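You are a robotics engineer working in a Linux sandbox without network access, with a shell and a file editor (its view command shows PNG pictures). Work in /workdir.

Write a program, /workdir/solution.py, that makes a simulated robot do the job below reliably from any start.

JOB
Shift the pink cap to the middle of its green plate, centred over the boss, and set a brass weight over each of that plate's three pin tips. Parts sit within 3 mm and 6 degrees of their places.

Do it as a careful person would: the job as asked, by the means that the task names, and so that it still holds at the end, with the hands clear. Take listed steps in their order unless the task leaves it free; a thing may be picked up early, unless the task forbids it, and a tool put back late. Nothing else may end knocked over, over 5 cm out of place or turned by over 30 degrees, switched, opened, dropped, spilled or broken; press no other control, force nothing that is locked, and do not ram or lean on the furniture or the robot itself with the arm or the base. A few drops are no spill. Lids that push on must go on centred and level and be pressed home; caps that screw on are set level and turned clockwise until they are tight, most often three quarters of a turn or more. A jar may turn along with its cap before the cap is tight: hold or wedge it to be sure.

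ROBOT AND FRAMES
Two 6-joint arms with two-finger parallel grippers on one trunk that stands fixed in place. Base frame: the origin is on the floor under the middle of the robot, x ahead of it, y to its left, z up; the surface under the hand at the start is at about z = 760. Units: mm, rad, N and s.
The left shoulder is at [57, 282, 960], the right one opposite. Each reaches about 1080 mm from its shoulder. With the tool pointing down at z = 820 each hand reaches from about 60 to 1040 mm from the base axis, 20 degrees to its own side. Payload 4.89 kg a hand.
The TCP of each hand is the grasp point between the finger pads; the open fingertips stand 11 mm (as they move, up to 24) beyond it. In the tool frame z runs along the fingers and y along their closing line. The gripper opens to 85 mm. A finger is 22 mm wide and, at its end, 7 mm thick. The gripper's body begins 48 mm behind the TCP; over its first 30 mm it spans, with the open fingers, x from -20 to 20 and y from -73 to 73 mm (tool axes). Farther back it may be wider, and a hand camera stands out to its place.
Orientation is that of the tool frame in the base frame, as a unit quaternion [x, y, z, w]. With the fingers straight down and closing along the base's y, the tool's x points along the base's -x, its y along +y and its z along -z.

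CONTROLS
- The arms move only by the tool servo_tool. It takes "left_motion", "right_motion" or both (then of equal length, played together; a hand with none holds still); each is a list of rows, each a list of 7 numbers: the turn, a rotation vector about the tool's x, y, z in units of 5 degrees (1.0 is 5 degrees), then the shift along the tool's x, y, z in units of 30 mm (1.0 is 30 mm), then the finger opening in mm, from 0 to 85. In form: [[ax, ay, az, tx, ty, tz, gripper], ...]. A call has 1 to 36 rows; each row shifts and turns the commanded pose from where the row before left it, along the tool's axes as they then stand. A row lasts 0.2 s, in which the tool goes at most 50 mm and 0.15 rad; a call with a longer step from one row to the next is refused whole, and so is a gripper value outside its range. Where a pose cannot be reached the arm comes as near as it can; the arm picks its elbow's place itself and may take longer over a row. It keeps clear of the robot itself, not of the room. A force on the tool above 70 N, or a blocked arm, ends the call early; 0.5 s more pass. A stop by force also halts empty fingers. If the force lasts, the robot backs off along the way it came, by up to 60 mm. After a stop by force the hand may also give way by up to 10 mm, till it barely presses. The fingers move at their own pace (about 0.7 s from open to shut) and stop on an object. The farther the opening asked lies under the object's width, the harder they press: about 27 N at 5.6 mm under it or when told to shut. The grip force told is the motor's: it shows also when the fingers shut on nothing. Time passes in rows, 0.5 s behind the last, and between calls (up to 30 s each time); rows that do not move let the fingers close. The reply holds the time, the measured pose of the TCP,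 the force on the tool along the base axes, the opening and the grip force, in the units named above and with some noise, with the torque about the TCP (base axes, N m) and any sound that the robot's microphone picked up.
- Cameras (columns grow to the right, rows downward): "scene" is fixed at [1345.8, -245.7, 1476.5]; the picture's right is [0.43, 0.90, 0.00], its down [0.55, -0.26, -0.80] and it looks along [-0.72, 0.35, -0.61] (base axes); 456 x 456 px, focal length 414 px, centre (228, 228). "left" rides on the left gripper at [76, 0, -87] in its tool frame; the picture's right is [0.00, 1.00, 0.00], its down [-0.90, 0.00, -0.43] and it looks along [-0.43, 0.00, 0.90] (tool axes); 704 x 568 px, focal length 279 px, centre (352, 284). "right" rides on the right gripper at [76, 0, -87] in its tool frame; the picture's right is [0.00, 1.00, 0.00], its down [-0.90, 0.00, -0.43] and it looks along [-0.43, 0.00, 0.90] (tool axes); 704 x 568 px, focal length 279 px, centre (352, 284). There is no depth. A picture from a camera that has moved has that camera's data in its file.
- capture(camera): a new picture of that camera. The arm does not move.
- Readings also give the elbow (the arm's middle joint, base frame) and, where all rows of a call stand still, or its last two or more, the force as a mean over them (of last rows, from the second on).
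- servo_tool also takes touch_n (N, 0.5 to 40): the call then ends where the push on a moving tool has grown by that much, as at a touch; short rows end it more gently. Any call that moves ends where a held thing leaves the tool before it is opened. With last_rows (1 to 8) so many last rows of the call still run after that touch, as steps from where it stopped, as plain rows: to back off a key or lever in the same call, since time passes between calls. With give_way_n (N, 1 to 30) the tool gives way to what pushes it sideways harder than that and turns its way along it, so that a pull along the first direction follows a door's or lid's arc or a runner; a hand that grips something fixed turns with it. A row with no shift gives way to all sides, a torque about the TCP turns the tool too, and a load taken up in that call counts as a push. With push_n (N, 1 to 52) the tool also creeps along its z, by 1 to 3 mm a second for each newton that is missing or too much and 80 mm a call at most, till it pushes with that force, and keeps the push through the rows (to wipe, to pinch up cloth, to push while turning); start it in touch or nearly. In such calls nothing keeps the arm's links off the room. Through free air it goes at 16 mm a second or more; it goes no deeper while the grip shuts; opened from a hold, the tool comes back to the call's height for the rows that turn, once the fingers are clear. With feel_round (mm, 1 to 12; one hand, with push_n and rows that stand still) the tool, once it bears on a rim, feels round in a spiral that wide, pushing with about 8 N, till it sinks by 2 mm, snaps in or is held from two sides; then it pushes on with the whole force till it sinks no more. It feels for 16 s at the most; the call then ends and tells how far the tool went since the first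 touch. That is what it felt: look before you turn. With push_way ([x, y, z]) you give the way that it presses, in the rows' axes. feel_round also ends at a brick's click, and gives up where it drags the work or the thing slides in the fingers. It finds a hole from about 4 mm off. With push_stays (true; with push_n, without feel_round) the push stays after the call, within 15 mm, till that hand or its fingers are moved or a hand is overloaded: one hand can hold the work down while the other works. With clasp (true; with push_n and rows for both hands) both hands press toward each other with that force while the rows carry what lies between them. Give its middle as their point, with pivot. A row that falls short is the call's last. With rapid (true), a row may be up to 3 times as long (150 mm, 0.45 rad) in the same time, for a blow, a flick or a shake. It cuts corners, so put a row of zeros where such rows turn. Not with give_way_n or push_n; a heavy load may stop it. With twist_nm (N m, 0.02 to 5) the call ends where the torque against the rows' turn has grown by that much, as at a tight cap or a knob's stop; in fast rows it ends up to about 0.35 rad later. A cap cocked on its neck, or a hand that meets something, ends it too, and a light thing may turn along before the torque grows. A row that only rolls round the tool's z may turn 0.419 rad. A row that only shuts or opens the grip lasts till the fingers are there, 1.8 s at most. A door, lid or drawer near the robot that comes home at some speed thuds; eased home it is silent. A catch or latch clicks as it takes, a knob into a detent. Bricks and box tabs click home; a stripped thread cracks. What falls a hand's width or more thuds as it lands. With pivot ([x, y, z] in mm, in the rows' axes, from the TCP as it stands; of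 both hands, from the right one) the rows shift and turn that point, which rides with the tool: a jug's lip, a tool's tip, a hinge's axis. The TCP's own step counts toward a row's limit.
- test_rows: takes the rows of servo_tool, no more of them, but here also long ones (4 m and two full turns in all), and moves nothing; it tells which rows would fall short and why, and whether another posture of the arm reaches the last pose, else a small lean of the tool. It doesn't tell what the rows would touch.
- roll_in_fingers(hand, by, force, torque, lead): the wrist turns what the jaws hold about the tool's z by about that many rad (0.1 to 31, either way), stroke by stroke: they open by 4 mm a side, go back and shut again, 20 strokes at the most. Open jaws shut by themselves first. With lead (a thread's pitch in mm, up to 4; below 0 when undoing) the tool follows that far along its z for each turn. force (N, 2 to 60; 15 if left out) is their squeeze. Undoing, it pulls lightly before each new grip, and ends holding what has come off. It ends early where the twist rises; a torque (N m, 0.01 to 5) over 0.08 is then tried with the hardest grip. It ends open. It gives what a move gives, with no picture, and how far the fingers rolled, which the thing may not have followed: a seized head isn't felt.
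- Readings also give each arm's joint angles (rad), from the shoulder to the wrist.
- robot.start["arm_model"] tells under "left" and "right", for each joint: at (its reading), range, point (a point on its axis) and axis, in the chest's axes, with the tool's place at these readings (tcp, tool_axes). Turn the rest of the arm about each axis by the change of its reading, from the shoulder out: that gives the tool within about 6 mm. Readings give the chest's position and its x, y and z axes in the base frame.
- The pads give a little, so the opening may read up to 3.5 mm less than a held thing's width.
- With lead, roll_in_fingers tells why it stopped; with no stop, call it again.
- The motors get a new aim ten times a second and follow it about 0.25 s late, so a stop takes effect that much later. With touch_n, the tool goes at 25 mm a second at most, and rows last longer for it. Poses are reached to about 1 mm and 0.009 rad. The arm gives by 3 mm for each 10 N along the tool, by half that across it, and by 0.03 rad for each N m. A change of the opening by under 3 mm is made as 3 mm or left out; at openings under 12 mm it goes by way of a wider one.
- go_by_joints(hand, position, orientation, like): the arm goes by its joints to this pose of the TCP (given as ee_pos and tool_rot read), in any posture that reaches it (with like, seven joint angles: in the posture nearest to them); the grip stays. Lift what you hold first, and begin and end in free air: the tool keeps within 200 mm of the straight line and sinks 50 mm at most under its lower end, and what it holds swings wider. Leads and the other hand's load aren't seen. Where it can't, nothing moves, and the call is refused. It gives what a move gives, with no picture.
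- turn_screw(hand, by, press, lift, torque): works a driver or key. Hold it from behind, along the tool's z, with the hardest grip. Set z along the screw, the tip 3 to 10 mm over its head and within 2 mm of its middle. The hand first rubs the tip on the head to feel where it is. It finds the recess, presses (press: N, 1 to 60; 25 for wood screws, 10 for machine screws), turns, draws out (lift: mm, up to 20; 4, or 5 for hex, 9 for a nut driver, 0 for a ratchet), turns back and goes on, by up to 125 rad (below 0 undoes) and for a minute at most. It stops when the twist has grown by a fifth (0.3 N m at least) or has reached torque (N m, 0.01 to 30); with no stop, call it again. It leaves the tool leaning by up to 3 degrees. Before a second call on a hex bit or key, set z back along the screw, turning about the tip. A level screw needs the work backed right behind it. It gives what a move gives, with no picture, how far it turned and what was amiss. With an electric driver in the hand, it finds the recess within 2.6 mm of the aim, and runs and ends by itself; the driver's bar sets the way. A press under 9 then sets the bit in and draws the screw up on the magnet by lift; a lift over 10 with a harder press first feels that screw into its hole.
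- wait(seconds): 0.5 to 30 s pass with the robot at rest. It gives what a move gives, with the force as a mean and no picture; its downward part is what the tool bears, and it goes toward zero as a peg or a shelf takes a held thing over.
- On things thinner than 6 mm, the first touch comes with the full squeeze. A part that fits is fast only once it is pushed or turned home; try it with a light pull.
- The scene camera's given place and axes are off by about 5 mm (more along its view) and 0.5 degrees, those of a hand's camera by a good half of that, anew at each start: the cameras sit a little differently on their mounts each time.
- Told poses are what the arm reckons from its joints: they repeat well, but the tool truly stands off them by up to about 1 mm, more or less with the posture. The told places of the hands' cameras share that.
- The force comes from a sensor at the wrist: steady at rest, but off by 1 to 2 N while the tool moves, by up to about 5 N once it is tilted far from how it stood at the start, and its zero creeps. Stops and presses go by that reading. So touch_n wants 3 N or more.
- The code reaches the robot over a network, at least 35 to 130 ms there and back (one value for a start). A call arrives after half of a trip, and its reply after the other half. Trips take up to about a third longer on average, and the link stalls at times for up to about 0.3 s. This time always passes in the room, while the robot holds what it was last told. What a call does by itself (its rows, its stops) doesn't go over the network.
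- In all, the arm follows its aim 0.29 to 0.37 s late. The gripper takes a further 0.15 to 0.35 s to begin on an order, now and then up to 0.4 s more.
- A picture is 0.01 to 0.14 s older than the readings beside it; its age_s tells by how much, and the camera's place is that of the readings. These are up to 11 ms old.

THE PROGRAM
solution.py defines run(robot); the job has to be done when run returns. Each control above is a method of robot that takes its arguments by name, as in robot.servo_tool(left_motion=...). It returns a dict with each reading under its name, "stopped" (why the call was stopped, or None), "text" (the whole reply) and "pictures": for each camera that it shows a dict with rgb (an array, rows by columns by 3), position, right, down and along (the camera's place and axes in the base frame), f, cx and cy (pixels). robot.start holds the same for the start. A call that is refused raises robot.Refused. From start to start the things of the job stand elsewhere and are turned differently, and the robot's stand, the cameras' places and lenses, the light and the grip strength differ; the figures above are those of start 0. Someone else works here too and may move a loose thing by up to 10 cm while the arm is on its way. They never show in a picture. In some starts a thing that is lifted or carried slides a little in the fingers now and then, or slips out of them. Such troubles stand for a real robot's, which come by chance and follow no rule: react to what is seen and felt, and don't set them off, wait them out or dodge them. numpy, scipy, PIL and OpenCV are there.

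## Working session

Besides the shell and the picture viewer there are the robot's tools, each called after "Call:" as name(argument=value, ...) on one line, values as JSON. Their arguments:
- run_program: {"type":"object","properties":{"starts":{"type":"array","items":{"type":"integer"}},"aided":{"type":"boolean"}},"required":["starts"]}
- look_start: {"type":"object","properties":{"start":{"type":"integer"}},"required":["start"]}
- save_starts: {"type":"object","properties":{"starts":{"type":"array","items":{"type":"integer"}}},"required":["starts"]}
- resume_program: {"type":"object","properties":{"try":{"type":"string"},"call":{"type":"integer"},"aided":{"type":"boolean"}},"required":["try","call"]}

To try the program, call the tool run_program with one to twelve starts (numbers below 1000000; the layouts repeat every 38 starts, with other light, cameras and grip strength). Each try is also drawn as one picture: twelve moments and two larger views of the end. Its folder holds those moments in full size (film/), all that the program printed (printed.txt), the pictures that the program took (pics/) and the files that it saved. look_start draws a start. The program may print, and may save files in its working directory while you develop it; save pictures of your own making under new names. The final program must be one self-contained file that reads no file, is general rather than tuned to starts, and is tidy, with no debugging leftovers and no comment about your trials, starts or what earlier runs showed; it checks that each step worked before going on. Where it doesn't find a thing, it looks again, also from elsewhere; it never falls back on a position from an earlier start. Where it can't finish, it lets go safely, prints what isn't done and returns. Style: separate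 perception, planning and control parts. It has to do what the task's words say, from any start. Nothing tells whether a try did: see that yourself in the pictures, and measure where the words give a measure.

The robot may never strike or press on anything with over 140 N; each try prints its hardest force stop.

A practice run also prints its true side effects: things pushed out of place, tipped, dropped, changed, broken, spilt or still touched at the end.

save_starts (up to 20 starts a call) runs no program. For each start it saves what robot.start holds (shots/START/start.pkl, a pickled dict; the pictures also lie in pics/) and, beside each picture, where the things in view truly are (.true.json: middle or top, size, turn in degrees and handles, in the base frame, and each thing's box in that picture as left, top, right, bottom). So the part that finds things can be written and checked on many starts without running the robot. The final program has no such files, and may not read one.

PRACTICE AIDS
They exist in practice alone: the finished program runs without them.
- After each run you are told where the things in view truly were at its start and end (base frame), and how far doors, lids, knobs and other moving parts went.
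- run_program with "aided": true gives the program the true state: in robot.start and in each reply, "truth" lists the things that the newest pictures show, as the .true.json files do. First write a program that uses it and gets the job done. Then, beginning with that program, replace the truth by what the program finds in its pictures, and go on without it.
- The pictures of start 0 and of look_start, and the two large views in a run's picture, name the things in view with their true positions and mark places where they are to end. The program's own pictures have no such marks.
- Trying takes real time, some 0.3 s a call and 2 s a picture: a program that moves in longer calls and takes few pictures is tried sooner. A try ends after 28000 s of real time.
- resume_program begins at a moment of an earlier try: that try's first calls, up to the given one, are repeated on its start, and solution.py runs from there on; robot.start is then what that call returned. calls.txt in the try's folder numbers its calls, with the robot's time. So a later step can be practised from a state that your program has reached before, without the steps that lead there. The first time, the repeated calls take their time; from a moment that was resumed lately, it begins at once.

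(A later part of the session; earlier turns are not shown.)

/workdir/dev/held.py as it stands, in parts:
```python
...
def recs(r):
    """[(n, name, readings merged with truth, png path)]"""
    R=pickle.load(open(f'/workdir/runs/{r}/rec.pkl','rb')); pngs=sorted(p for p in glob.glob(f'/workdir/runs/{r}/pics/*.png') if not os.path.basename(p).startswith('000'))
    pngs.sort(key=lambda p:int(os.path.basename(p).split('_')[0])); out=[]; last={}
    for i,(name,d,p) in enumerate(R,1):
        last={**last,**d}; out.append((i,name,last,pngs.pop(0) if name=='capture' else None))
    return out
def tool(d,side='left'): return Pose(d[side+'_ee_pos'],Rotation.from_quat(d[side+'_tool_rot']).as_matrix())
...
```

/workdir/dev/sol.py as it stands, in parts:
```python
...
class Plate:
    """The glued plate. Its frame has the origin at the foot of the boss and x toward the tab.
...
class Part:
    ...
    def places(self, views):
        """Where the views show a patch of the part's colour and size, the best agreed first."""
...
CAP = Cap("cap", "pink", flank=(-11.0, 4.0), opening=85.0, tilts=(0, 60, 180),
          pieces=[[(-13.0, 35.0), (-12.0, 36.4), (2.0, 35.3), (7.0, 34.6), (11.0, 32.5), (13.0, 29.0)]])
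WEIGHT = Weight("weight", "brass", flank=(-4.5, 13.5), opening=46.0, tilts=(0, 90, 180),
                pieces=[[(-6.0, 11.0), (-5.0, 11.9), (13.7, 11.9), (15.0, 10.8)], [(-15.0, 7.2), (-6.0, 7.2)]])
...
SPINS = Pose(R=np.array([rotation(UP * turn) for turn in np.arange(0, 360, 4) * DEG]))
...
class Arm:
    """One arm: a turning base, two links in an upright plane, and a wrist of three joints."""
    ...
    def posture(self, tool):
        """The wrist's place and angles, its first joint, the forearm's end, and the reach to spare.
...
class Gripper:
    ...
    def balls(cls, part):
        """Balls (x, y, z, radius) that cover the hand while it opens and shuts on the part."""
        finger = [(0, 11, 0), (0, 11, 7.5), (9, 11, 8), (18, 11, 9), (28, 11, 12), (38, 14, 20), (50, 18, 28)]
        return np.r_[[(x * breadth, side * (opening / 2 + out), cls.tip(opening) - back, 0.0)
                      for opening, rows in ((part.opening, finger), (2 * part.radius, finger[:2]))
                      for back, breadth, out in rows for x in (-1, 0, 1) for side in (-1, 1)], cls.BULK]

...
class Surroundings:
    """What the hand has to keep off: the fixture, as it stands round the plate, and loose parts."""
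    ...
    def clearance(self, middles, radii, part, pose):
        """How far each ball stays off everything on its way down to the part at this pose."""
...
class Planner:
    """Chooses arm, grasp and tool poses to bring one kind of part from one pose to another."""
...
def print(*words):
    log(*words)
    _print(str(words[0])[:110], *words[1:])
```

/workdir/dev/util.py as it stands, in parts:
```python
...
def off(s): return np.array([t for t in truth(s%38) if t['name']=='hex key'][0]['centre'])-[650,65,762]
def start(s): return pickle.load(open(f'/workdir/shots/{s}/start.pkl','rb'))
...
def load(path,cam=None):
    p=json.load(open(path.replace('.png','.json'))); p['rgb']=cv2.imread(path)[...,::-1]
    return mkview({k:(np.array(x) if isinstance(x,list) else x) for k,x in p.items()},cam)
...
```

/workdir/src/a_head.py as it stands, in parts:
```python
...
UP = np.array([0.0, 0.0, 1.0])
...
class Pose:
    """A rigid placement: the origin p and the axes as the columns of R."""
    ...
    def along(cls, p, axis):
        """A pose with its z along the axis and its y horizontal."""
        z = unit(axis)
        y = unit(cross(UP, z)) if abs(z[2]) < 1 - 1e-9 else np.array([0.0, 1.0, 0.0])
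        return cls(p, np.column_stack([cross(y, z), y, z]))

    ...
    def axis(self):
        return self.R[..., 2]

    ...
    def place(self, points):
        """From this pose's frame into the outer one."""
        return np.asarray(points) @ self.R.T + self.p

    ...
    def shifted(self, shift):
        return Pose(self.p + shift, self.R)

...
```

```bash
cd /workdir/dev; cat > t25.py <<'E'
from held import *
P=Planner(WEIGHT,[])
s,src,done=(9,Pose.along((936.3,189.2,814),(-.97,.24,0)),[(CAP,(882,173,815)),(WEIGHT,(978,80,817))])
st=start(s); arm=Arm(st,'left'); pl=Plate(Pose(np.array([981.5,224.5,802])+off(s)))
S=Surroundings(pl,[(a,np.array(b,float)) for a,b in done])
seen=set()
for g in P.grasps:
    pitch=round(np.degrees(np.arctan2(g.tool.R[0,2],-g.tool.R[2,2])))
    if pitch%15 or pitch in seen: continue
    seen.add(pitch)
    tools=src@SPINS@g.tool; k=np.argmin(tools.axis[:,2]); T=Pose(tools.p[k],tools.R[k]); po=arm.posture(T)
    c=S.clearance(T.place(P.balls[:,:3]),P.balls[:,3],WEIGHT,src)
    print(pitch,T.axis,'slack',round(po.slack),round(arm.posture(T.shifted(UP*(892-T.p[2]))).slack),'roll',po.angles[2].round(2),'clear',c.min().round(1),P.balls[c.argmin()])
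# start 5 replay
R=recs('019_start5'); pl=Plate(Pose(np.array([981.5,224.5,802])+off(5)))
vs=[load(p) for i,n,d,p in R if p and 119<=i<=124]; print([(i,p[-13:]) for i,n,d,p in R if p and 115<=i<=126])
print(WEIGHT.places(vs)); print(WEIGHT.places(vs[:-1]))
E
python t25.py
```

```text
-165 [-0.94  0.23 -0.26] slack -297 -301 roll -3.11 clear -52.9 [  88.  -20. -112.   12.]
-150 [-0.84  0.21 -0.5 ] slack -249 -256 roll -3.09 clear -16.1 [ 76. -20. -87.  12.]
-135 [-0.69  0.17 -0.71] slack -191 -201 roll -3.06 clear -8.1 [-11.    19.4   23.61   0.  ]
-120 [-0.49  0.12 -0.87] slack -125 -136 roll -3.04 clear -7.8 [-11.    30.5   21.16   0.  ]
-60 [ 0.49 -0.12 -0.87] slack 141 135 roll -3.01 clear -8.2 [-11.    32.     3.16   0.  ]
-45 [ 0.69 -0.17 -0.71] slack 178 178 roll -3.02 clear -10.0 [-11.    35.    -6.84   0.  ]
-30 [ 0.84 -0.21 -0.5 ] slack 191 199 roll -3.05 clear -15.6 [-11.    35.    -6.84   0.  ]
-15 [ 0.94 -0.23 -0.26] slack 176 193 roll -3.09 clear -25.4 [ -45.    0. -115.   25.]
0 [ 0.97 -0.24  0.  ] slack 138 162 roll 0.0 clear -90.0 [  88.  -20. -112.   12.]
15 [ 0.94 -0.23 -0.26] slack 176 193 roll 0.05 clear -54.8 [  88.  -20. -112.   12.]
30 [ 0.84 -0.21 -0.5 ] slack 191 199 roll 0.09 clear -18.0 [ 76. -20. -87.  12.]
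45 [ 0.69 -0.17 -0.71] slack 178 178 roll 0.12 clear -10.0 [ 11.   -35.    -6.84   0.  ]
60 [ 0.49 -0.12 -0.87] slack 141 135 roll 0.14 clear -8.2 [ 11.   -32.     3.16   0.  ]
120 [-0.49  0.12 -0.87] slack -125 -136 roll 0.1 clear -7.8 [ 11.   -30.5   21.16   0.  ]
135 [-0.69  0.17 -0.71] slack -191 -201 roll 0.08 clear -8.1 [ 11.   -19.4   23.61   0.  ]
150 [-0.84  0.21 -0.5 ] slack -249 -256 roll 0.05 clear -7.6 [ 11.   -19.4   23.61   0.  ]
165 [-0.94  0.23 -0.26] slack -297 -301 roll 0.03 clear -23.5 [ -45.    0. -115.   25.]
180 [-0.97  0.24 -0.  ] slack -333 -332 roll 0.0 clear -58.1 [ -45.    0. -115.   25.]
-105 [-0.25  0.06 -0.97] slack -54 -66 roll -3.02 clear -6.9 [-11.    30.5   21.16   0.  ]
-75 [ 0.25 -0.06 -0.97] slack 85 75 roll -3.0 clear -7.0 [-11.    32.     3.16   0.  ]
75 [ 0.25 -0.06 -0.97] slack 85 75 roll 0.14 clear -7.0 [ 11.   -32.     3.16   0.  ]
105 [-0.25  0.06 -0.97] slack -54 -66 roll 0.12 clear -6.9 [ 11.   -30.5   21.16   0.  ]
-90 [ 0.  0. -1.] slack 18 6 roll -3.01 clear -5.0 [-11.    30.5   21.16   0.  ]
90 [ 0. -0. -1.] slack 18 6 roll 0.13 clear -5.0 [ 11.   -30.5   21.16   0.  ]
[(120, '/150_left.png'), (122, '/152_left.png'), (124, '/155_left.png'), (126, '/158_left.png')]
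[array([773.32, -53.97, 780.  ]), array([771.76, -17.35, 840.  ]), array([ 565.88, -237.42,  776.  ]), array([ 599.16, -380.15,  776.  ]), array([ 443.98, -270.93,  776.  ]), array([638.02, 400.43, 776.  ]), array([671.11, 451.83, 776.  ])]
[array([773.32, -53.97, 780.  ]), array([771.76, -17.35, 840.  ]), array([ 565.88, -237.42,  776.  ]), array([ 599.16, -380.15,  776.  ]), array([ 443.98, -270.93,  776.  ])]
```

```bash
cd /workdir; cat > solution.py <<'E'
def run(robot):
    print(robot.start["text"][:900])
    out = robot.wait(seconds=1.0)
    print(out["right_ee_pos"], out["left_ee_pos"])
    out = robot.capture(camera="scene")
E
sed -n 99,104p runs/019_start3/calls.txt; cd dev; python - <<'E'
from held import *
R=recs('019_start5'); A=Arm(start(5),'left')
for i,n,d,png in R[186:204]:
    T=tool(d); P=A.posture(T)
    if n!='capture': print(i,T.p,T.axis,'w',P.wrist.round(),'el',np.round(d['left_elbow']),np.array(d['left_joint angles']))
E
```

```text
99 214.2 s servo_tool
100 220.3 s servo_tool
101 220.4 s capture
102 221.9 s servo_tool
103 228.0 s servo_tool
104 231.0 s servo_tool
188 [ 316.1 -167.8  891.9] [ 0.09 -0.49 -0.87] w [ 295.  -49. 1102.] el [ 161.  295. 1354.] [0.85 0.39 0.   2.04 2.88 1.31 2.65]
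190 [ 417.8 -295.9  846. ] [ 0.43  0.38 -0.82] w [ 314. -388. 1045.] el [ 217.   92. 1180.] [1.11 1.03 0.   0.85 1.7  2.15 1.88]
191 [ 417.8 -295.9  846.1] [ 0.43  0.38 -0.82] w [ 314. -388. 1045.] el [ 217.   92. 1180.] [1.11 1.03 0.   0.85 1.7  2.15 1.88]
192 [ 417.7 -296.1  885.5] [ 0.43  0.38 -0.82] w [ 314. -388. 1084.] el [ 213.   99. 1192.] [1.11 0.99 0.   0.81 1.63 2.15 1.88]
193 [ 536.5 -157.9  892. ] [ 0.06 -0.49 -0.87] w [ 521.  -39. 1102.] el [ 255.  285. 1313.] [0.58 0.59 0.   1.66 2.6  1.18 2.35]
195 [ 298.5 -189.5  891.7] [ 0.07 -0.49 -0.87] w [ 282.  -70. 1101.] el [ 161.  283. 1350.] [0.89 0.41 0.   2.   2.87 1.31 2.66]
197 [ 418.  -297.   849.3] [ 0.44  0.38 -0.82] w [ 313. -389. 1047.] el [ 216.   91. 1180.] [1.11 1.03 0.   0.84 1.69 2.16 1.87]
198 [ 418.  -297.1  849.5] [ 0.43  0.38 -0.82] w [ 313. -388. 1048.] el [ 216.   92. 1180.] [1.11 1.03 0.   0.84 1.7  2.16 1.87]
199 [ 418.4 -297.1  889.5] [ 0.43  0.38 -0.82] w [ 313. -388. 1088.] el [ 213.   98. 1192.] [1.11 0.99 0.   0.8  1.62 2.16 1.87]
200 [ 536.8 -157.2  891.1] [ 0.07 -0.5  -0.86] w [ 521.  -36. 1100.] el [ 256.  286. 1313.] [0.57 0.59 0.   1.66 2.62 1.18 2.35]
202 [ 298.8 -189.4  891.3] [ 0.06 -0.5  -0.86] w [ 283.  -69. 1100.] el [ 162.  283. 1349.] [0.89 0.41 0.   2.   2.88 1.3  2.66]
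204 [ 418.5 -296.8  848. ] [ 0.44  0.37 -0.82] w [ 313. -387. 1046.] el [ 216.   92. 1181.] [1.11 1.02 0.   0.85 1.71 2.16 1.87]
```

Call:
resume_program(try="019_start3", call=102)

```text
start 3: the program ran to its end; ended at 224 s after 2 calls; force stops 0; side effects: hold weight is still touched; hold weight is still touched; picture: runs/020_start3/film.png
truly, at the start (base frame, mm): pink cap middle [828.0, 228.0, 817.0], turned -92.0 degrees; brass weight middle [568.0, -80.0, 775.0], turned 177.0 degrees; brass weight middle [566.0, -16.0, 775.0], turned 122.0 degrees; brass weight middle [559.0, -127.0, 775.0], turned -115.0 degrees; batch card middle [615.0, 285.0, 760.0], its own corners [[557.0, 215.0, 760.0], [662.0, 208.0, 760.0], [673.0, 355.0, 760.0], [568.0, 362.0, 760.0]], 100% lying open; sponge middle [610.0, -270.0, 776.0]; hex key middle [600.0, 115.0, 762.0], turned -65.0 degrees; ink pad middle [615.0, 445.0, 768.0], turned -90.0 degrees; rubber stamp middle [635.0, 560.0, 799.0], turned -85.0 degrees
truly, at the end (base frame, mm): pink cap middle [931.0, 273.0, 815.0], turned -80.0 degrees; brass weight middle [568.0, -80.0, 775.0], turned 177.0 degrees; brass weight middle [462.0, 280.0, 791.0], turned 48.0 degrees; brass weight middle [559.0, -126.0, 776.0], turned -115.0 degrees; batch card middle [615.0, 285.0, 760.0], its own corners [[557.0, 215.0, 760.0], [662.0, 208.0, 760.0], [673.0, 355.0, 760.0], [568.0, 362.0, 760.0]], 100% lying open; hex key middle [600.0, 115.0, 762.0], turned -65.0 degrees; ink pad middle [615.0, 445.0, 768.0], turned -90.0 degrees; rubber stamp middle [635.0, 560.0, 799.0], turned -85.0 degrees
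truly, parts that move: short fixture drawer slides from 0 (shut) to 420 (open) mm: 0 at the start, 0 to 0 on the way, 0 at the end; bench scale tare button slides from 0 (shut) to 2 (open) mm: -0 at the start, -0 to -0 on the way, -0 at the end
clock: 221.9
left_ee_pos: [358.7, 611.1, 1099.6]
left_tool_rot: [0.0, 1.0, -0.001, 0.0]
left_contact_force: [0.5, -0.6, 0.6]
left_mean force: [0.56, -0.27, 0.5]
left_wrist_torque: [0.06, 0.08, 0.02]
left_opening: 46.1
left_finger_force: 0.2
left_joint angles: [-0.953, -0.391, 0.0, 1.991, 1.599, 1.571, -0.953]
left_elbow: [-27.9, 283.9, 1353.0]
right_ee_pos: [466.4, 259.6, 804.7]
right_tool_rot: [0.517, 0.666, 0.334, -0.421]
right_contact_force: [-0.8, 0.5, 1.7]
right_mean force: [-0.74, 0.27, 1.75]
right_wrist_torque: [-0.3, -0.11, -0.05]
right_opening: 23.6
right_finger_force: 31.2
right_joint angles: [0.586, 1.012, 0.0, 1.595, 3.238, 0.55, 2.269]
right_elbow: [356.0, -215.0, 1184.9]
right joints allow a turn about the tool's z of: [0.698, -5.236]
the right forearm leant on something, up to 55 N
chest position: [-1.3, 0.2, 959.9]
chest axes: [[1.0, 0.0, 0.0014], [0.0, 1.0, -0.0002], [-0
[466.5, 259.7, 804.7] [358.7, 611.2, 1099.5]
```

```bash
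cd /workdir; ls; ls dev; wc -l src/*.py; cat src/a_head.py src/b_perception.py
```

```text
dev
pics
runs
shots
solution.py
src
start0
tools_crop.py
tools_list.py
build.sh
data.py
ds.py
e1.py
edit.py
fin.py
held.py
hook.py
kin.py
lib0.py
lib1.py
log.py
pics.py
plate.pkl
platefit.py
rect.py
res.py
show.py
sol.py
src_v1
src_v2
src_v3
t1.py
t10.py
t11.py
t12.py
t13.py
t14.py
t15.py
t16.py
t17.py
t18.py
t19.py
t2.py
t20.py
t21.py
t22.py
t23.py
t24.py
t25.py
t3.py
t4.py
t5.py
t6.py
t7.py
t8.py
t9.py
tr.py
util.py
x1.py
x2.py
x3.py
x4.py
x5.py
  133 src/a_head.py
  471 src/b_perception.py
  272 src/c_planning.py
  228 src/d_control.py
  300 src/e_job.py
 1404 total
"""Centre the pink cap over the boss of its green plate and set a brass weight over each pin tip.

Units are mm, rad, N and s; places are in the base frame unless said otherwise.
The parts of the program: geometry, perception, planning, control, and the job itself.
"""
from collections import Counter, namedtuple
from contextlib import contextmanager
from itertools import product

import cv2
import numpy as np
from scipy.ndimage import gaussian_filter1d
from scipy.spatial.transform import Rotation

BENCH_Z = 760.0
UP = np.array([0.0, 0.0, 1.0])
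DEG = np.pi / 180


class Trouble(Exception):
    """A step did not work out."""


TROUBLES = (Trouble, ValueError, cv2.error)  # the last two come from fits to unusable pictures


@contextmanager
def reporting():
    """Tells of a step that does not work out, and goes on after it."""
    try:
        yield
    except TROUBLES as trouble:
        print(f"Trouble: {trouble}.")


# ======================================================================================
# Geometry
# ======================================================================================

def norm(v):
    return float(np.linalg.norm(v))


def unit(v):
    return np.asarray(v, float) / norm(v)


def cross(a, b):
    return np.array([a[1] * b[2] - a[2] * b[1], a[2] * b[0] - a[0] * b[2], a[0] * b[1] - a[1] * b[0]])


def apart(a, b):
    """The horizontal distance between two places."""
    return norm((a - b)[:2])


def is_new(place, others, distance=25.0):
    return all(apart(place, other) > distance for other in others)


def angle(a, b):
    return float(np.arccos(np.clip(unit(a) @ unit(b), -1, 1)))


def level(azimuth):
    """The horizontal unit vector with this azimuth."""
    return np.stack([np.cos(azimuth), np.sin(azimuth), 0.0 * azimuth], -1)


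def rotation(vector):
    return cv2.Rodrigues(np.asarray(vector, float))[0]


def rotation_vector(matrix):
    return Rotation.from_matrix(matrix).as_rotvec()


class Pose:
    """A rigid placement: the origin p and the axes as the columns of R."""

    def __init__(self, p=(0, 0, 0), R=np.eye(3)):
        self.p, self.R = np.asarray(p, float), R

    @classmethod
    def along(cls, p, axis):
        """A pose with its z along the axis and its y horizontal."""
        z = unit(axis)
        y = unit(cross(UP, z)) if abs(z[2]) < 1 - 1e-9 else np.array([0.0, 1.0, 0.0])
        return cls(p, np.column_stack([cross(y, z), y, z]))

    @property
    def axis(self):
        return self.R[..., 2]

    def __matmul__(self, other):
        return Pose(self.p + self.R @ other.p, self.R @ other.R)

    def inverse(self):
        return Pose(-self.p @ self.R, self.R.T)

    def place(self, points):
        """From this pose's frame into the outer one."""
        return np.asarray(points) @ self.R.T + self.p

    def local(self, points):
        """From the outer frame into this pose's."""
        return (np.asarray(points) - self.p) @ self.R

    def shifted(self, shift):
        return Pose(self.p + shift, self.R)

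    def nudged(self, step):
        """Shifted by step[:3] and turned by step[3:], both along its own axes."""
        return self @ Pose(step[:3], rotation(step[3:]))

    def spun(self, turn):
        return self @ Pose(R=rotation(UP * turn))

    def flipped(self):
        return self @ Pose(R=np.diag([-1.0, 1.0, -1.0]))

    def step_to(self, other):
        """The step for which nudged() gives the other pose."""
        return np.r_[self.local(other.p), rotation_vector(self.R.T @ other.R)]


def leaning(p, azimuth, lean):
    """A tool pose with the camera on the side of the azimuth and the fingers leaning that way."""
    ahead = level(azimuth)
    x, z = ahead * np.cos(lean) + UP * np.sin(lean), ahead * np.sin(lean) - UP * np.cos(lean)
    return Pose(p, np.column_stack([x, cross(z, x), z]))


# ======================================================================================
# Perception
# ======================================================================================

class Camera:
    """How a camera truly sits, as a correction to its told pose."""

    def __init__(self):
        self.correction = Pose()


class View:
    """One picture, with its camera's geometry and the colour cues drawn from it."""

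    def __init__(self, picture, camera):
        self.camera, self.f = camera, picture["f"]
        self.middle = np.array([picture["cx"], picture["cy"]]) - 0.5
        axes = np.column_stack([picture[k] for k in ("right", "down", "along")])
        self.told = Pose(picture["position"], Rotation.from_matrix(axes).as_matrix())
        rgb = cv2.GaussianBlur(np.asarray(picture["rgb"], np.float32), (0, 0), 0.5)
        self.size = np.array(rgb.shape[1::-1])
        logs = np.log(rgb + 8)
        lit = logs[..., 0] > np.median(logs[..., 0])
        cast = np.median(logs[lit] - logs[lit].mean(1, keepdims=True), axis=0)
        red, green, blue = np.moveaxis(logs - np.clip(cast, -0.05, 0.05), -1, 0)
        self.maps = {
            "light": logs.mean(-1),
            "rgb": rgb,
            "warm": red - green,
            "green": green - (red + blue) / 2,
            "pink": np.minimum(red - green - 0.26, 0.45 * (red - green) - (green - blue) - 0.08),
            "brass": np.minimum(green - blue - 0.3, 2 * np.minimum(
                red - green + 0.04, 0.85 * (green - blue) - (red - green))),
        }

    @property
    def pose(self):
        return self.told @ self.camera.correction

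    def project(self, points, pose=None):
        q = (pose or self.pose).local(points)
        return q[..., :2] / np.maximum(q[..., 2:], 1.0) * self.f + self.middle

    def ray(self, pixel):
        return unit(self.pose.R @ np.r_[(pixel - self.middle) / self.f, 1.0])

    def on_level(self, pixel, z):
        """Where the pixel's ray comes down to this height, or None."""
        ray, origin = self.ray(pixel), self.pose.p
        return origin + ray * (z - origin[2]) / ray[2] if ray[2] < -0.2 and origin[2] > z else None

    def shows(self, pixels):
        return ((pixels > 1) & (pixels < self.size - 2)).all(-1)

    def sample(self, name, pixels):
        """A colour cue at a two-dimensional array of pixels."""
        return cv2.remap(self.maps[name], pixels.astype(np.float32), None, cv2.INTER_LINEAR,
                         borderMode=cv2.BORDER_REPLICATE)

    def blobs(self, name):
        """Middle and area of each patch of this colour."""
        mask = cv2.morphologyEx((self.maps[name] > 0).astype(np.uint8), cv2.MORPH_OPEN, np.ones((3, 3)))
        _, _, stats, middles = cv2.connectedComponentsWithStats(mask)
        return list(zip(middles[1:], stats[1:, cv2.CC_STAT_AREA]))


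def robust_step(misfit, offset, spread, scale):
    """One reweighted Gauss-Newton step for misfit(step), in pixels, with a prior.

    The parameters stand off their prior by offset, and the prior has the given spread.
    """
    r = misfit(np.zeros(len(spread)))
    slopes = np.column_stack([(misfit(e) - r) / 1e-4 for e in np.eye(len(spread)) * 1e-4])
    weights = 1 / (1 + (r / scale) ** 2) ** 2
    normal = slopes.T @ (slopes * weights[:, None]) + np.diag(1 / spread ** 2)
    return -np.linalg.solve(normal, slopes.T @ (weights * r) + offset / spread ** 2)


# ---- The plate -----------------------------------------------------------------------

class Plate:
    """The glued plate. Its frame has the origin at the foot of the boss and x toward the tab.

    It rides on a drawer that runs along its y; pull tells how far that is out.
    """

    HEIGHT = BENCH_Z + 42.0
    PINS = np.array([[96.9, -93.4, 0.0], [96.9, 23.9, 0.0], [-114.8, -93.1, 0.0]])
    PIN_HEIGHT = 5.0
    SLOT, GLUE, EDGE, HOLE = range(4)
    LINES = {
        SLOT: [(-60.4, -0.2, -28.4, 0.1), (-52.5, -30.1, -31.1, -17.5), (-41.9, -42.7, -23.1, -22.3),
               (-29.0, -52.2, -15.5, -27.5), (0.1, -59.8, 0.1, -29.4), (31.1, -52.1, 16.3, -26.9),
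               (43.5, -42.5, 24.8, -23.8), (51.1, -29.7, 30.7, -17.2), (29.4, -0.6, 60.2, 0.2),
               (23.0, 12.6, 53.4, 30.6), (22.4, 22.4, 33.3, 33.3), (25.1, 41.3, 30.0, 51.4),
               (0.0, 44.2, -0.5, 60.2), (-15.6, 28.5, -29.8, 52.5), (-24.3, 23.1, -38.6, 38.6),
               (-21.6, 12.6, -51.1, 31.1)],
        GLUE: [(-105.0, 81.6, -105.4, -19.4), (-104.7, -23.8, -91.6, -72.4), (-77.6, -84.3, 27.0, -83.4),
               (31.0, -82.6, 56.3, -77.1), (69.8, -66.1, 82.8, -50.2), (84.8, -45.8, 86.7, 45.6),
               (97.2, 53.8, 97.3, 76.6)],
        EDGE: [(-126.7, 106.6, -127.2, -103.4), (-119.0, -109.2, 113.0, -110.0),
               (119.4, -103.4, 119.6, 72.6), (113.0, 114.3, -119.0, 114.4)],
    }
    LINE_HEIGHT = {SLOT: 0.7, GLUE: 1.2, EDGE: 1.7}

    def __init__(self, pose, pull=0.0):
        self.pose, self.pull = pose, pull
        marks = []
        for kind, lines in self.LINES.items():
            z = self.LINE_HEIGHT[kind]
            for x0, y0, x1, y1 in lines:
                a, b = np.array([x0, y0, z]), np.array([x1, y1, z])
                count = int(norm(b - a) / (6 if kind == self.EDGE else 3))
                marks += [(p, unit(cross(b - a, UP)), kind) for p in np.linspace(a, b, count)]
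        for pin in self.PINS:
            marks += [(pin + 4.6 * level(a) + 0.7 * UP, level(a), self.HOLE) for a in np.arange(16) * np.pi / 8]
        self.points, self.normals, self.kinds = (np.array(column) for column in zip(*marks))

    def pulled(self, pull):
        """The plate as it stands with the drawer so far out."""
        return Plate(self.pose @ Pose((0.0, pull - self.pull, 0.0)), pull)

    @classmethod
    def search(cls, view, near):
        """The best match for slots and glue bead within 300 mm of a place, or None."""
        cell, span, half = 1.5, 290, 84
        steps = np.arange(-span, span + 1) * cell
        grid = np.stack(np.meshgrid(near[0] + steps, near[1] + steps, [cls.HEIGHT], indexing="ij"), -1)[:, :, 0]
        pixels = view.project(grid)
        green = (cv2.medianBlur(view.sample("green", pixels), 5) > 0.05).astype(np.uint8)
        green = cv2.morphologyEx(green, cv2.MORPH_CLOSE, np.ones((9, 9))) * view.shows(pixels)
        dark = cv2.morphologyEx(view.sample("light", pixels), cv2.MORPH_BLACKHAT, np.ones((5, 5)))
        tan = cv2.morphologyEx(view.sample("warm", pixels), cv2.MORPH_TOPHAT, np.ones((7, 7)))
        cues = {cls.SLOT: cv2.GaussianBlur(np.minimum(dark / 0.3, 1) * green, (0, 0), 1.2),
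                cls.GLUE: cv2.GaussianBlur(np.minimum(tan / 0.15, 1) * green, (0, 0), 1.2)}
        model, matches = cls(Pose()), []
        for yaw in np.arange(-20, 20.1, 2.5) * DEG:
            score = 0.0
            for kind, cue in cues.items():
                cells = np.rint(Pose().spun(yaw).place(model.points[model.kinds == kind]) / cell).astype(int)
                cells = cells[(abs(cells) <= half).all(1)] + half
                pattern = np.zeros((2 * half + 1,) * 2, np.float32)
                pattern[cells[:, 0], cells[:, 1]] = 1 / len(cells)
                score += cv2.filter2D(cue, -1, pattern - cv2.GaussianBlur(pattern, (0, 0), 4))
            score = score[half:-half, half:-half]
            i, j = np.unravel_index(score.argmax(), score.shape)
            matches.append((score[i, j], Pose(grid[i + half, j + half]).spun(yaw)))
        model.pose = max(matches, key=lambda match: match[0])[1]
        model.pose = model.fit([view], spread=8.0, turn=3 * DEG)[0]
        found = model.kinds[model.agreeing(view, model.pose, 1.5)]
        return model if len(found) >= 130 and (found == cls.GLUE).sum() >= 50 else None

    def trace(self, view, pose, reach):
        """Looks across each mark for its line: which marks were found, and at which pixels."""
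        step, rim = 0.25, 12
        across = np.arange(-int(reach / step) - rim, int(reach / step) + rim + 1) * step
        pixels = view.project(pose.place(self.points[:, None] + across[:, None] * self.normals[:, None]))
        light, warm, green = (view.sample(name, pixels) for name in ("light", "warm", "green"))

        def slope(signal, width, order):
            return gaussian_filter1d(signal, width / step, order=order) * (width / step) ** order

        response = np.choose(self.kinds[:, None], [
            slope(light, 0.8, 2), -6 * slope(warm, 1.2, 2), -5 * slope(green, 0.6, 1), 2 * slope(light, 0.8, 2)])
        i, j = np.arange(len(self.kinds)), response[:, rim:-rim].argmax(1) + rim
        before, peak, after = response[i, j - 1], response[i, j], response[i, j + 1]
        offset = across[j] + step * np.clip((before - after) / (2 * (before - 2 * peak + after) - 1e-9), -1, 1)
        inner, outer = j - rim + 2, j + rim - 2
        found = (peak > 0.07) & (peak >= before) & (peak >= after) & view.shows(pixels).all(1)
        found &= np.minimum(light[i, inner], light[i, outer]) > light.max(1) - 1.1
        found &= (green[i, inner] > 0.04) | (self.kinds == self.HOLE)
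        found &= (green[i, outer] > 0.04) | (self.kinds == self.EDGE)
        sight = pose.local(view.pose.p) - self.points
        facing = (sight * self.normals).sum(1) / sight[:, 2]
        found &= np.choose(self.kinds, [True, True, facing < 0.3, facing > -0.2])
        return found, view.project(pose.place(self.points + offset[:, None] * self.normals))

    def _misfit(self, view, camera_pose, pose, found, pixels):
        """How far, in pixels, the traced lines lie beside the model's."""
        points, normals = self.points[found], self.normals[found]
        at = view.project(pose.place(points), camera_pose)
        way = view.project(pose.place(points + np.cross(normals, UP)), camera_pose) - at
        gap = pixels[found] - at
        return (gap[:, 0] * way[:, 1] - gap[:, 1] * way[:, 0]) / np.linalg.norm(way, axis=1)

    def agreeing(self, view, pose, tolerance):
        """Which marks the view shows where this pose puts them."""
        found, pixels = self.trace(view, pose, 2.5)
        found[found] = abs(self._misfit(view, view.pose, pose, found, pixels)) < tolerance
        return found

    def fit(self, views, spread, turn, calibrate=None):
        """The pose that suits the views, and how many marks agree with it.

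        With calibrate, the mount of that camera is fitted too, and corrected.
        """
        pose = self.pose
        spreads = np.r_[spread, spread, 1.0 if calibrate else spread, 1e-6, 1e-6, turn]
        if calibrate:
            spreads = np.r_[spreads, [4.0] * 3, [0.3 * DEG] * 3]
        for reach in (7, 4, 2.5, 2) if spread > 3 or calibrate else (3.5, 2.5, 2):
            traced = [(view, *self.trace(view, pose, reach)) for view in views]

            def misfit(step):
                return np.concatenate([
                    self._misfit(view, view.pose.nudged(step[6:]) if view.camera is calibrate else view.pose,
                                 pose.nudged(step[:6]), found, pixels) for view, found, pixels in traced])

            for scale in (2 * reach, reach, reach / 1.5):
                offset = self.pose.step_to(pose)
                if calibrate:
                    offset = np.r_[offset, Pose().step_to(calibrate.correction)]
                step = robust_step(misfit, offset, spreads, scale)
                pose = pose.nudged(step[:6])
                if calibrate:
                    calibrate.correction = calibrate.correction.nudged(step[6:])
        return pose, sum(int(self.agreeing(view, pose, 1.0).sum()) for view in views)

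    def seen_in(self, *views):
        """The pose as these close views have it, so that the errors of arm and camera cancel."""
        pose, agreeing = self.fit(views, spread=0.5, turn=0.1 * DEG)
        return pose if agreeing >= 40 else self.pose


# ---- The cap and the weights ---------------------------------------------------------

Sighting = namedtuple("Sighting", "pose score")


class Part:
    """A turned part, known by its colour and outline. Its frame is at its middle, z to its top."""

    FLOORS = (BENCH_Z, Plate.HEIGHT)
    RESTING_BONUS = 0.06

    def __init__(self, name, colour, pieces, flank, opening, tilts):
        """Each piece is convex and given as rings (z, radius); the flank is the span of z to grip.

        The tilts (degrees from upright) are those at which it may be set down on the bench.
        """
        self.name, self.colour, self.flank, self.opening, self.tilts = name, colour, flank, opening, tilts
        circle = level(np.arange(40) * np.pi / 20)
        self.pieces = [np.concatenate([circle * r + UP * z for z, r in rings]) for rings in pieces]
        self.points = np.concatenate(self.pieces)
        self.radius, self.half_height = self.points[:, 0].max(), self.points[:, 2].max()

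    def foot(self, pose):
        """The height of its lowest point."""
        return pose.place(self.points)[:, 2].min()

    def resting(self, place, axis, floor):
        pose = Pose.along(place, axis)
        return pose.shifted(UP * (floor - self.foot(pose)))

    def outline(self, view, pose, count=72):
        """Points of the part that lie on its outline in the view, and the outline's normals."""
        flat = [view.project(pose.place(piece)).astype(np.float32) for piece in self.pieces]
        orders = [cv2.convexHull(pixels, returnPoints=False).ravel() for pixels in flat]
        hulls = [pixels[order] for pixels, order in zip(flat, orders)]
        spacing = max(cv2.arcLength(hull, True) for hull in hulls) / count
        points, normals = [], []
        for piece, order, hull in zip(self.pieces, orders, hulls):
            sides = np.roll(hull, -1, 0) - hull
            lengths = np.linalg.norm(sides, axis=1) + 1e-9
            ends = np.cumsum(lengths)
            at = np.arange(0, ends[-1], spacing + 1e-6)
            k = np.searchsorted(ends, at)
            share = (1 - (ends[k] - at) / lengths[k])[:, None]
            pixels = hull[k] + sides[k] * share
            free = np.array([all(other is hull or cv2.pointPolygonTest(other, pixel, True) < -0.5
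                                 for other in hulls) for pixel in pixels.tolist()])
            points.append((piece[order[k]] * (1 - share) + piece[np.roll(order, -1)[k]] * share)[free])
            normals.append((sides[k, ::-1] * [1, -1] / lengths[k, None])[free])
        return np.concatenate(points), np.concatenate(normals)

    def edges(self, view, pixels, normals, reach):
        """How far along each normal the part's colour ends; NaN where it doesn't within reach."""
        if not len(pixels):
            return np.zeros(0)
        step, rim = 0.5, 5
        across = np.arange(-int(reach / step) - rim, int(reach / step) + rim + 1) * step
        lines = pixels[:, None] + across[:, None] * normals[:, None]
        inside = view.sample(self.colour, lines) > 0
        ends = inside[:, :-2 * rim] & inside[:, rim:-rim] & ~inside[:, rim + 1:1 - rim] & ~inside[:, 2 * rim:]
        i, j = np.arange(len(lines)), np.where(ends, abs(across[rim:-rim]), np.inf).argmin(1) + rim
        ramp = view.sample("rgb", lines[i[:, None], j[:, None] + np.arange(-rim, rim + 1)])
        ramp -= ramp[:, -2:].mean(1, keepdims=True)
        contrast = ramp[:, :2].mean(1, keepdims=True)
        cover = np.clip((ramp * contrast).sum(2) / ((contrast ** 2).sum(2) + 1e-6), 0, 1)
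        gaps = across[j] + step * (cover.sum(1) - rim - 0.5)
        return np.where(ends.any(1) & view.shows(lines[i, j]), gaps, np.nan)

    def support(self, view, pose):
        """How well the view bears out the outline, from 0 to 1."""
        points, normals = self.outline(view, pose)
        gaps = self.edges(view, view.project(pose.place(points)), normals, 4)
        tolerance = 0.9 + 0.4 * view.f / norm(pose.p - view.pose.p)
        return float(np.nansum(np.exp(-0.5 * (gaps / tolerance) ** 2)) / max(len(gaps), 1))

    def fit(self, views, guess, spread, turn, reach=5.0):
        """The pose near the guess whose outline suits the views, with its support.

        Spread and turn tell how far the guess may be off, along and about its own axes;
        reach is how far from its outline an edge is sought.
        """
        pose, spreads = guess, np.r_[np.broadcast_to(spread, 3), np.broadcast_to(turn, 2), 0.0] + 1e-6
        for share in (1, 1, 0.6, 0.4, 0.25, 0.15, 0.1):
            traced, scales = [], []
            for view in views:
                span = max(reach * share * view.f / norm(pose.p - view.pose.p), 2.5)
                points, normals = self.outline(view, pose)
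                pixels = view.project(pose.place(points))
                gaps = self.edges(view, pixels, normals, span)
                found = np.isfinite(gaps)
                wanted = (pixels * normals).sum(1) + gaps
                traced.append((view, view.pose, points[found], normals[found], wanted[found]))
                scales += [0.7 * span] * found.sum()

            def misfit(step):
                moved = pose.nudged(step)
                return np.concatenate([(view.project(moved.place(points), eye) * normals).sum(1) - wanted
                                       for view, eye, points, normals, wanted in traced])

            for _ in range(2):
                pose = pose.nudged(robust_step(misfit, guess.step_to(pose), spreads, np.array(scales)))
        supports = sorted(self.support(view, pose) for view in views)
        return Sighting(pose, float(np.mean(supports[len(supports) // 3:])))

    def fit_resting(self, views, guess, reach=5.0):
        """A fit in which the part keeps the guess's height and tilt."""
        if abs(guess.axis[2]) > 0.5:
            return self.fit(views, guess, (10.0, 10.0, 0.2), 0.002, reach)
        return self.fit(views, Pose.along(guess.p, guess.axis), (0.2, 10.0, 10.0), (0.5, 0.002), reach)

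    def likeness(self, views, pose):
        """What the inside of the outline says for this pose, to be added to its support."""
        return 0.0

    def identify(self, views, place):
        """How the part near a place lies. Resting on a known floor counts as likelier."""
        def judged(sighting, bonus=0.0):
            return Sighting(sighting.pose, sighting.score + bonus + self.likeness(views, sighting.pose))

        reach = 0.7 * self.radius
        axes = [UP, -UP] + [level(a) + UP * rise for rise in (-1, 0, 1) for a in np.arange(6) * np.pi / 3]
        rough = max((self.fit(views, Pose.along(place, axis), 10.0, 0.5, reach) for axis in axes),
                    key=lambda sighting: sighting.score).pose
        options = [judged(self.fit(views, pose, 10.0, 0.5)) for pose in (rough, rough.flipped())]
        sideways = level(np.arctan2(rough.axis[1], rough.axis[0]))
        for floor in self.FLOORS:
            for axis in UP, -UP, sideways, -sideways:
                guess = self.resting(rough.p, axis, floor)
                if abs(guess.p[2] - rough.p[2]) < 16:
                    bonus = self.RESTING_BONUS + 0.04 * (axis is UP)
                    options.append(judged(self.fit_resting(views, guess, reach), bonus))
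        return max(options, key=lambda sighting: sighting.score)

    def places(self, views):
        """Where the views show a patch of the part's colour and size, the best agreed first."""
        heights = np.arange(BENCH_Z, Plate.HEIGHT + 45, 4.0)
        patches = [[pixel for pixel, area in view.blobs(self.colour) if self._has_size(view, pixel, area)]
                   for view in views]
        rays = [(view.pose.p, np.array([view.ray(pixel) for pixel in pixels]))
                for view, pixels in zip(views, patches) if pixels]

        def agreement(place):
            misses = [np.linalg.norm(np.cross(ways, place - eye), axis=1).min() for eye, ways in rays]
            return sum(1 / (1 + (miss / self.radius) ** 2) for miss in misses) - 5e-4 * abs(place[2] - BENCH_Z - 15)

        ranked = sorted((max((view.on_level(pixel, z) for z in heights), key=agreement)
                         for view, pixels in zip(views, patches) for pixel in pixels), key=agreement, reverse=True)
        places = []
        for place in ranked:
            if all(apart(place, other) > 1.6 * self.radius for other in places):
                places.append(place)
        return places

    def _has_size(self, view, pixel, area):
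        place = view.on_level(pixel, BENCH_Z + 30)
        if place is None:
            return False
        return 0.2 < area / cv2.contourArea(cv2.convexHull(view.project(place + self.points).astype(np.float32))) < 2.6

    def fills(self, view, pose):
        """The share of the part's picture that has its colour or is lost in glare."""
        pixels = view.project(pose.place(np.stack([self.points * share for share in (0.3, 0.55, 0.8)])))
        return float(((view.sample(self.colour, pixels) > -0.05) | (view.sample("rgb", pixels).min(-1) > 190)).mean())

    def follow(self, view, guess, beside, upward):
        """The exact place in a close view, for a guess that may be off by about so much."""
        return self.fit([view], guess, max(beside, upward), 0.002).pose


class Cap(Part):
    """The cap. Seen from its open end, the rim is brighter than the hollow within."""

    def likeness(self, views, pose):
        circle = level(np.arange(48) * np.pi / 24)
        rings = np.stack([circle * r - UP * self.half_height for r in (33.6, 29.5)])
        contrasts = []
        for view in views:
            if unit(pose.p - view.pose.p) @ pose.axis > 0.3:
                rim, hollow = np.log(view.sample("rgb", view.project(pose.place(rings)))[..., 0] + 8)
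                contrasts.append(np.median(rim - hollow))
        return float(np.clip(np.mean(contrasts) - 0.12, -0.15, 0.15)) if contrasts else 0.0


class Weight(Part):
    """A weight. From close by its side mirrors the room, so there it is known by its creases."""

    RESTING_BONUS = 0.15
    CREASES = [(15.0, 10.8, (90, 45)), (13.5, 12.0, (45, 0)), (-6.3, 12.0, (0, -90))]

    def likeness(self, views, pose):
        """Wood has nearly the hue of brass, but is paler."""
        inside = pose.place(self.points[None] * 0.5)
        richest = max(np.percentile(view.sample(self.colour, view.project(inside)), 75) for view in views)
        return float(np.clip(richest - 0.25, -0.2, 0.0))

    def creases(self, view, pose):
        """Points on the creases in sight, and the normals of the creases in the picture.

        A crease is a ring (z, radius) between two faces whose normals rise by the given degrees.
        """
        circle, eye = level(np.arange(60) * np.pi / 30), pose.local(view.pose.p)
        points, ways = [], []
        for z, radius, rises in self.CREASES:
            ring = circle * radius + UP * z
            facing = [((circle * np.cos(rise * DEG) + UP * np.sin(rise * DEG)) * (eye - ring)).sum(1) for rise in rises]
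            in_sight = np.max(facing, 0) > 5
            points.append(ring[in_sight])
            ways.append(np.cross(UP, circle[in_sight]))
        points, ways = np.concatenate(points), np.concatenate(ways)
        along = view.project(pose.place(points + 0.1 * ways)) - view.project(pose.place(points))
        return pose.place(points), along[:, ::-1] * [1, -1] / np.linalg.norm(along, axis=1, keepdims=True)

    def follow(self, view, guess, beside, upward):
        points, normals = self.creases(view, guess)
        step, reach, pixels = 0.25, 80, view.project(points)
        lines = view.sample("rgb", pixels[:, None] + step * np.arange(-reach, reach + 1)[:, None] * normals[:, None])
        slope = np.linalg.norm(gaussian_filter1d(lines, 0.5 / step, axis=1, order=1), axis=2) / step
        contrast = slope / (gaussian_filter1d(lines.max(2), 1.5 / step, axis=1) + 25)
        strength = contrast / (contrast + 0.13)
        spread, best = np.array([beside, beside, upward]), np.zeros(3)
        cube = np.stack(np.meshgrid(*[np.linspace(-1, 1, 13)] * 3), -1).reshape(-1, 3)
        for share in 3.0, 0.6, 0.15:
            shifts = best + cube * spread * share
            across = ((view.project(points + shifts[:, None]) - pixels) * normals).sum(-1)
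            at = np.clip(np.rint(across / step).astype(int) + reach, 0, 2 * reach)
            scores = strength[np.arange(len(points)), at].mean(1) - 0.007 * ((shifts / spread) ** 2).sum(1)
            best = shifts[scores.argmax()]
        return guess.shifted(best)


CAP = Cap("cap", "pink", flank=(-11.0, 4.0), opening=85.0, tilts=(0, 60, 180),
          pieces=[[(-13.0, 35.0), (-12.0, 36.4), (2.0, 35.3), (7.0, 34.6), (11.0, 32.5), (13.0, 29.0)]])
WEIGHT = Weight("weight", "brass", flank=(-4.5, 13.5), opening=46.0, tilts=(0, 90, 180),
                pieces=[[(-6.0, 11.0), (-5.0, 11.9), (13.7, 11.9), (15.0, 10.8)], [(-15.0, 7.2), (-6.0, 7.2)]])


def is_bare(view, spot, part, pose):
    """Whether the view shows plain bench all round a spot, with nothing on it but the part at this pose."""
    xs, ys = np.arange(-80, 81, 2.0), np.arange(-130, 131, 2.0)
    pixels = view.project(spot + np.stack(np.meshgrid(xs, ys, [0.0]), -1)[:, :, 0])
    light = cv2.medianBlur(view.sample("light", pixels), 5)
    edges = cv2.morphologyEx(light, cv2.MORPH_GRADIENT, np.ones((3, 3))) > 0.15
    middle, radius = cv2.minEnclosingCircle(view.project(pose.place(part.points)).astype(np.float32))
    edges &= np.linalg.norm(pixels - middle, axis=-1) > radius + 15
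    return bool(view.shows(pixels).all() and edges.sum() < 12)
```

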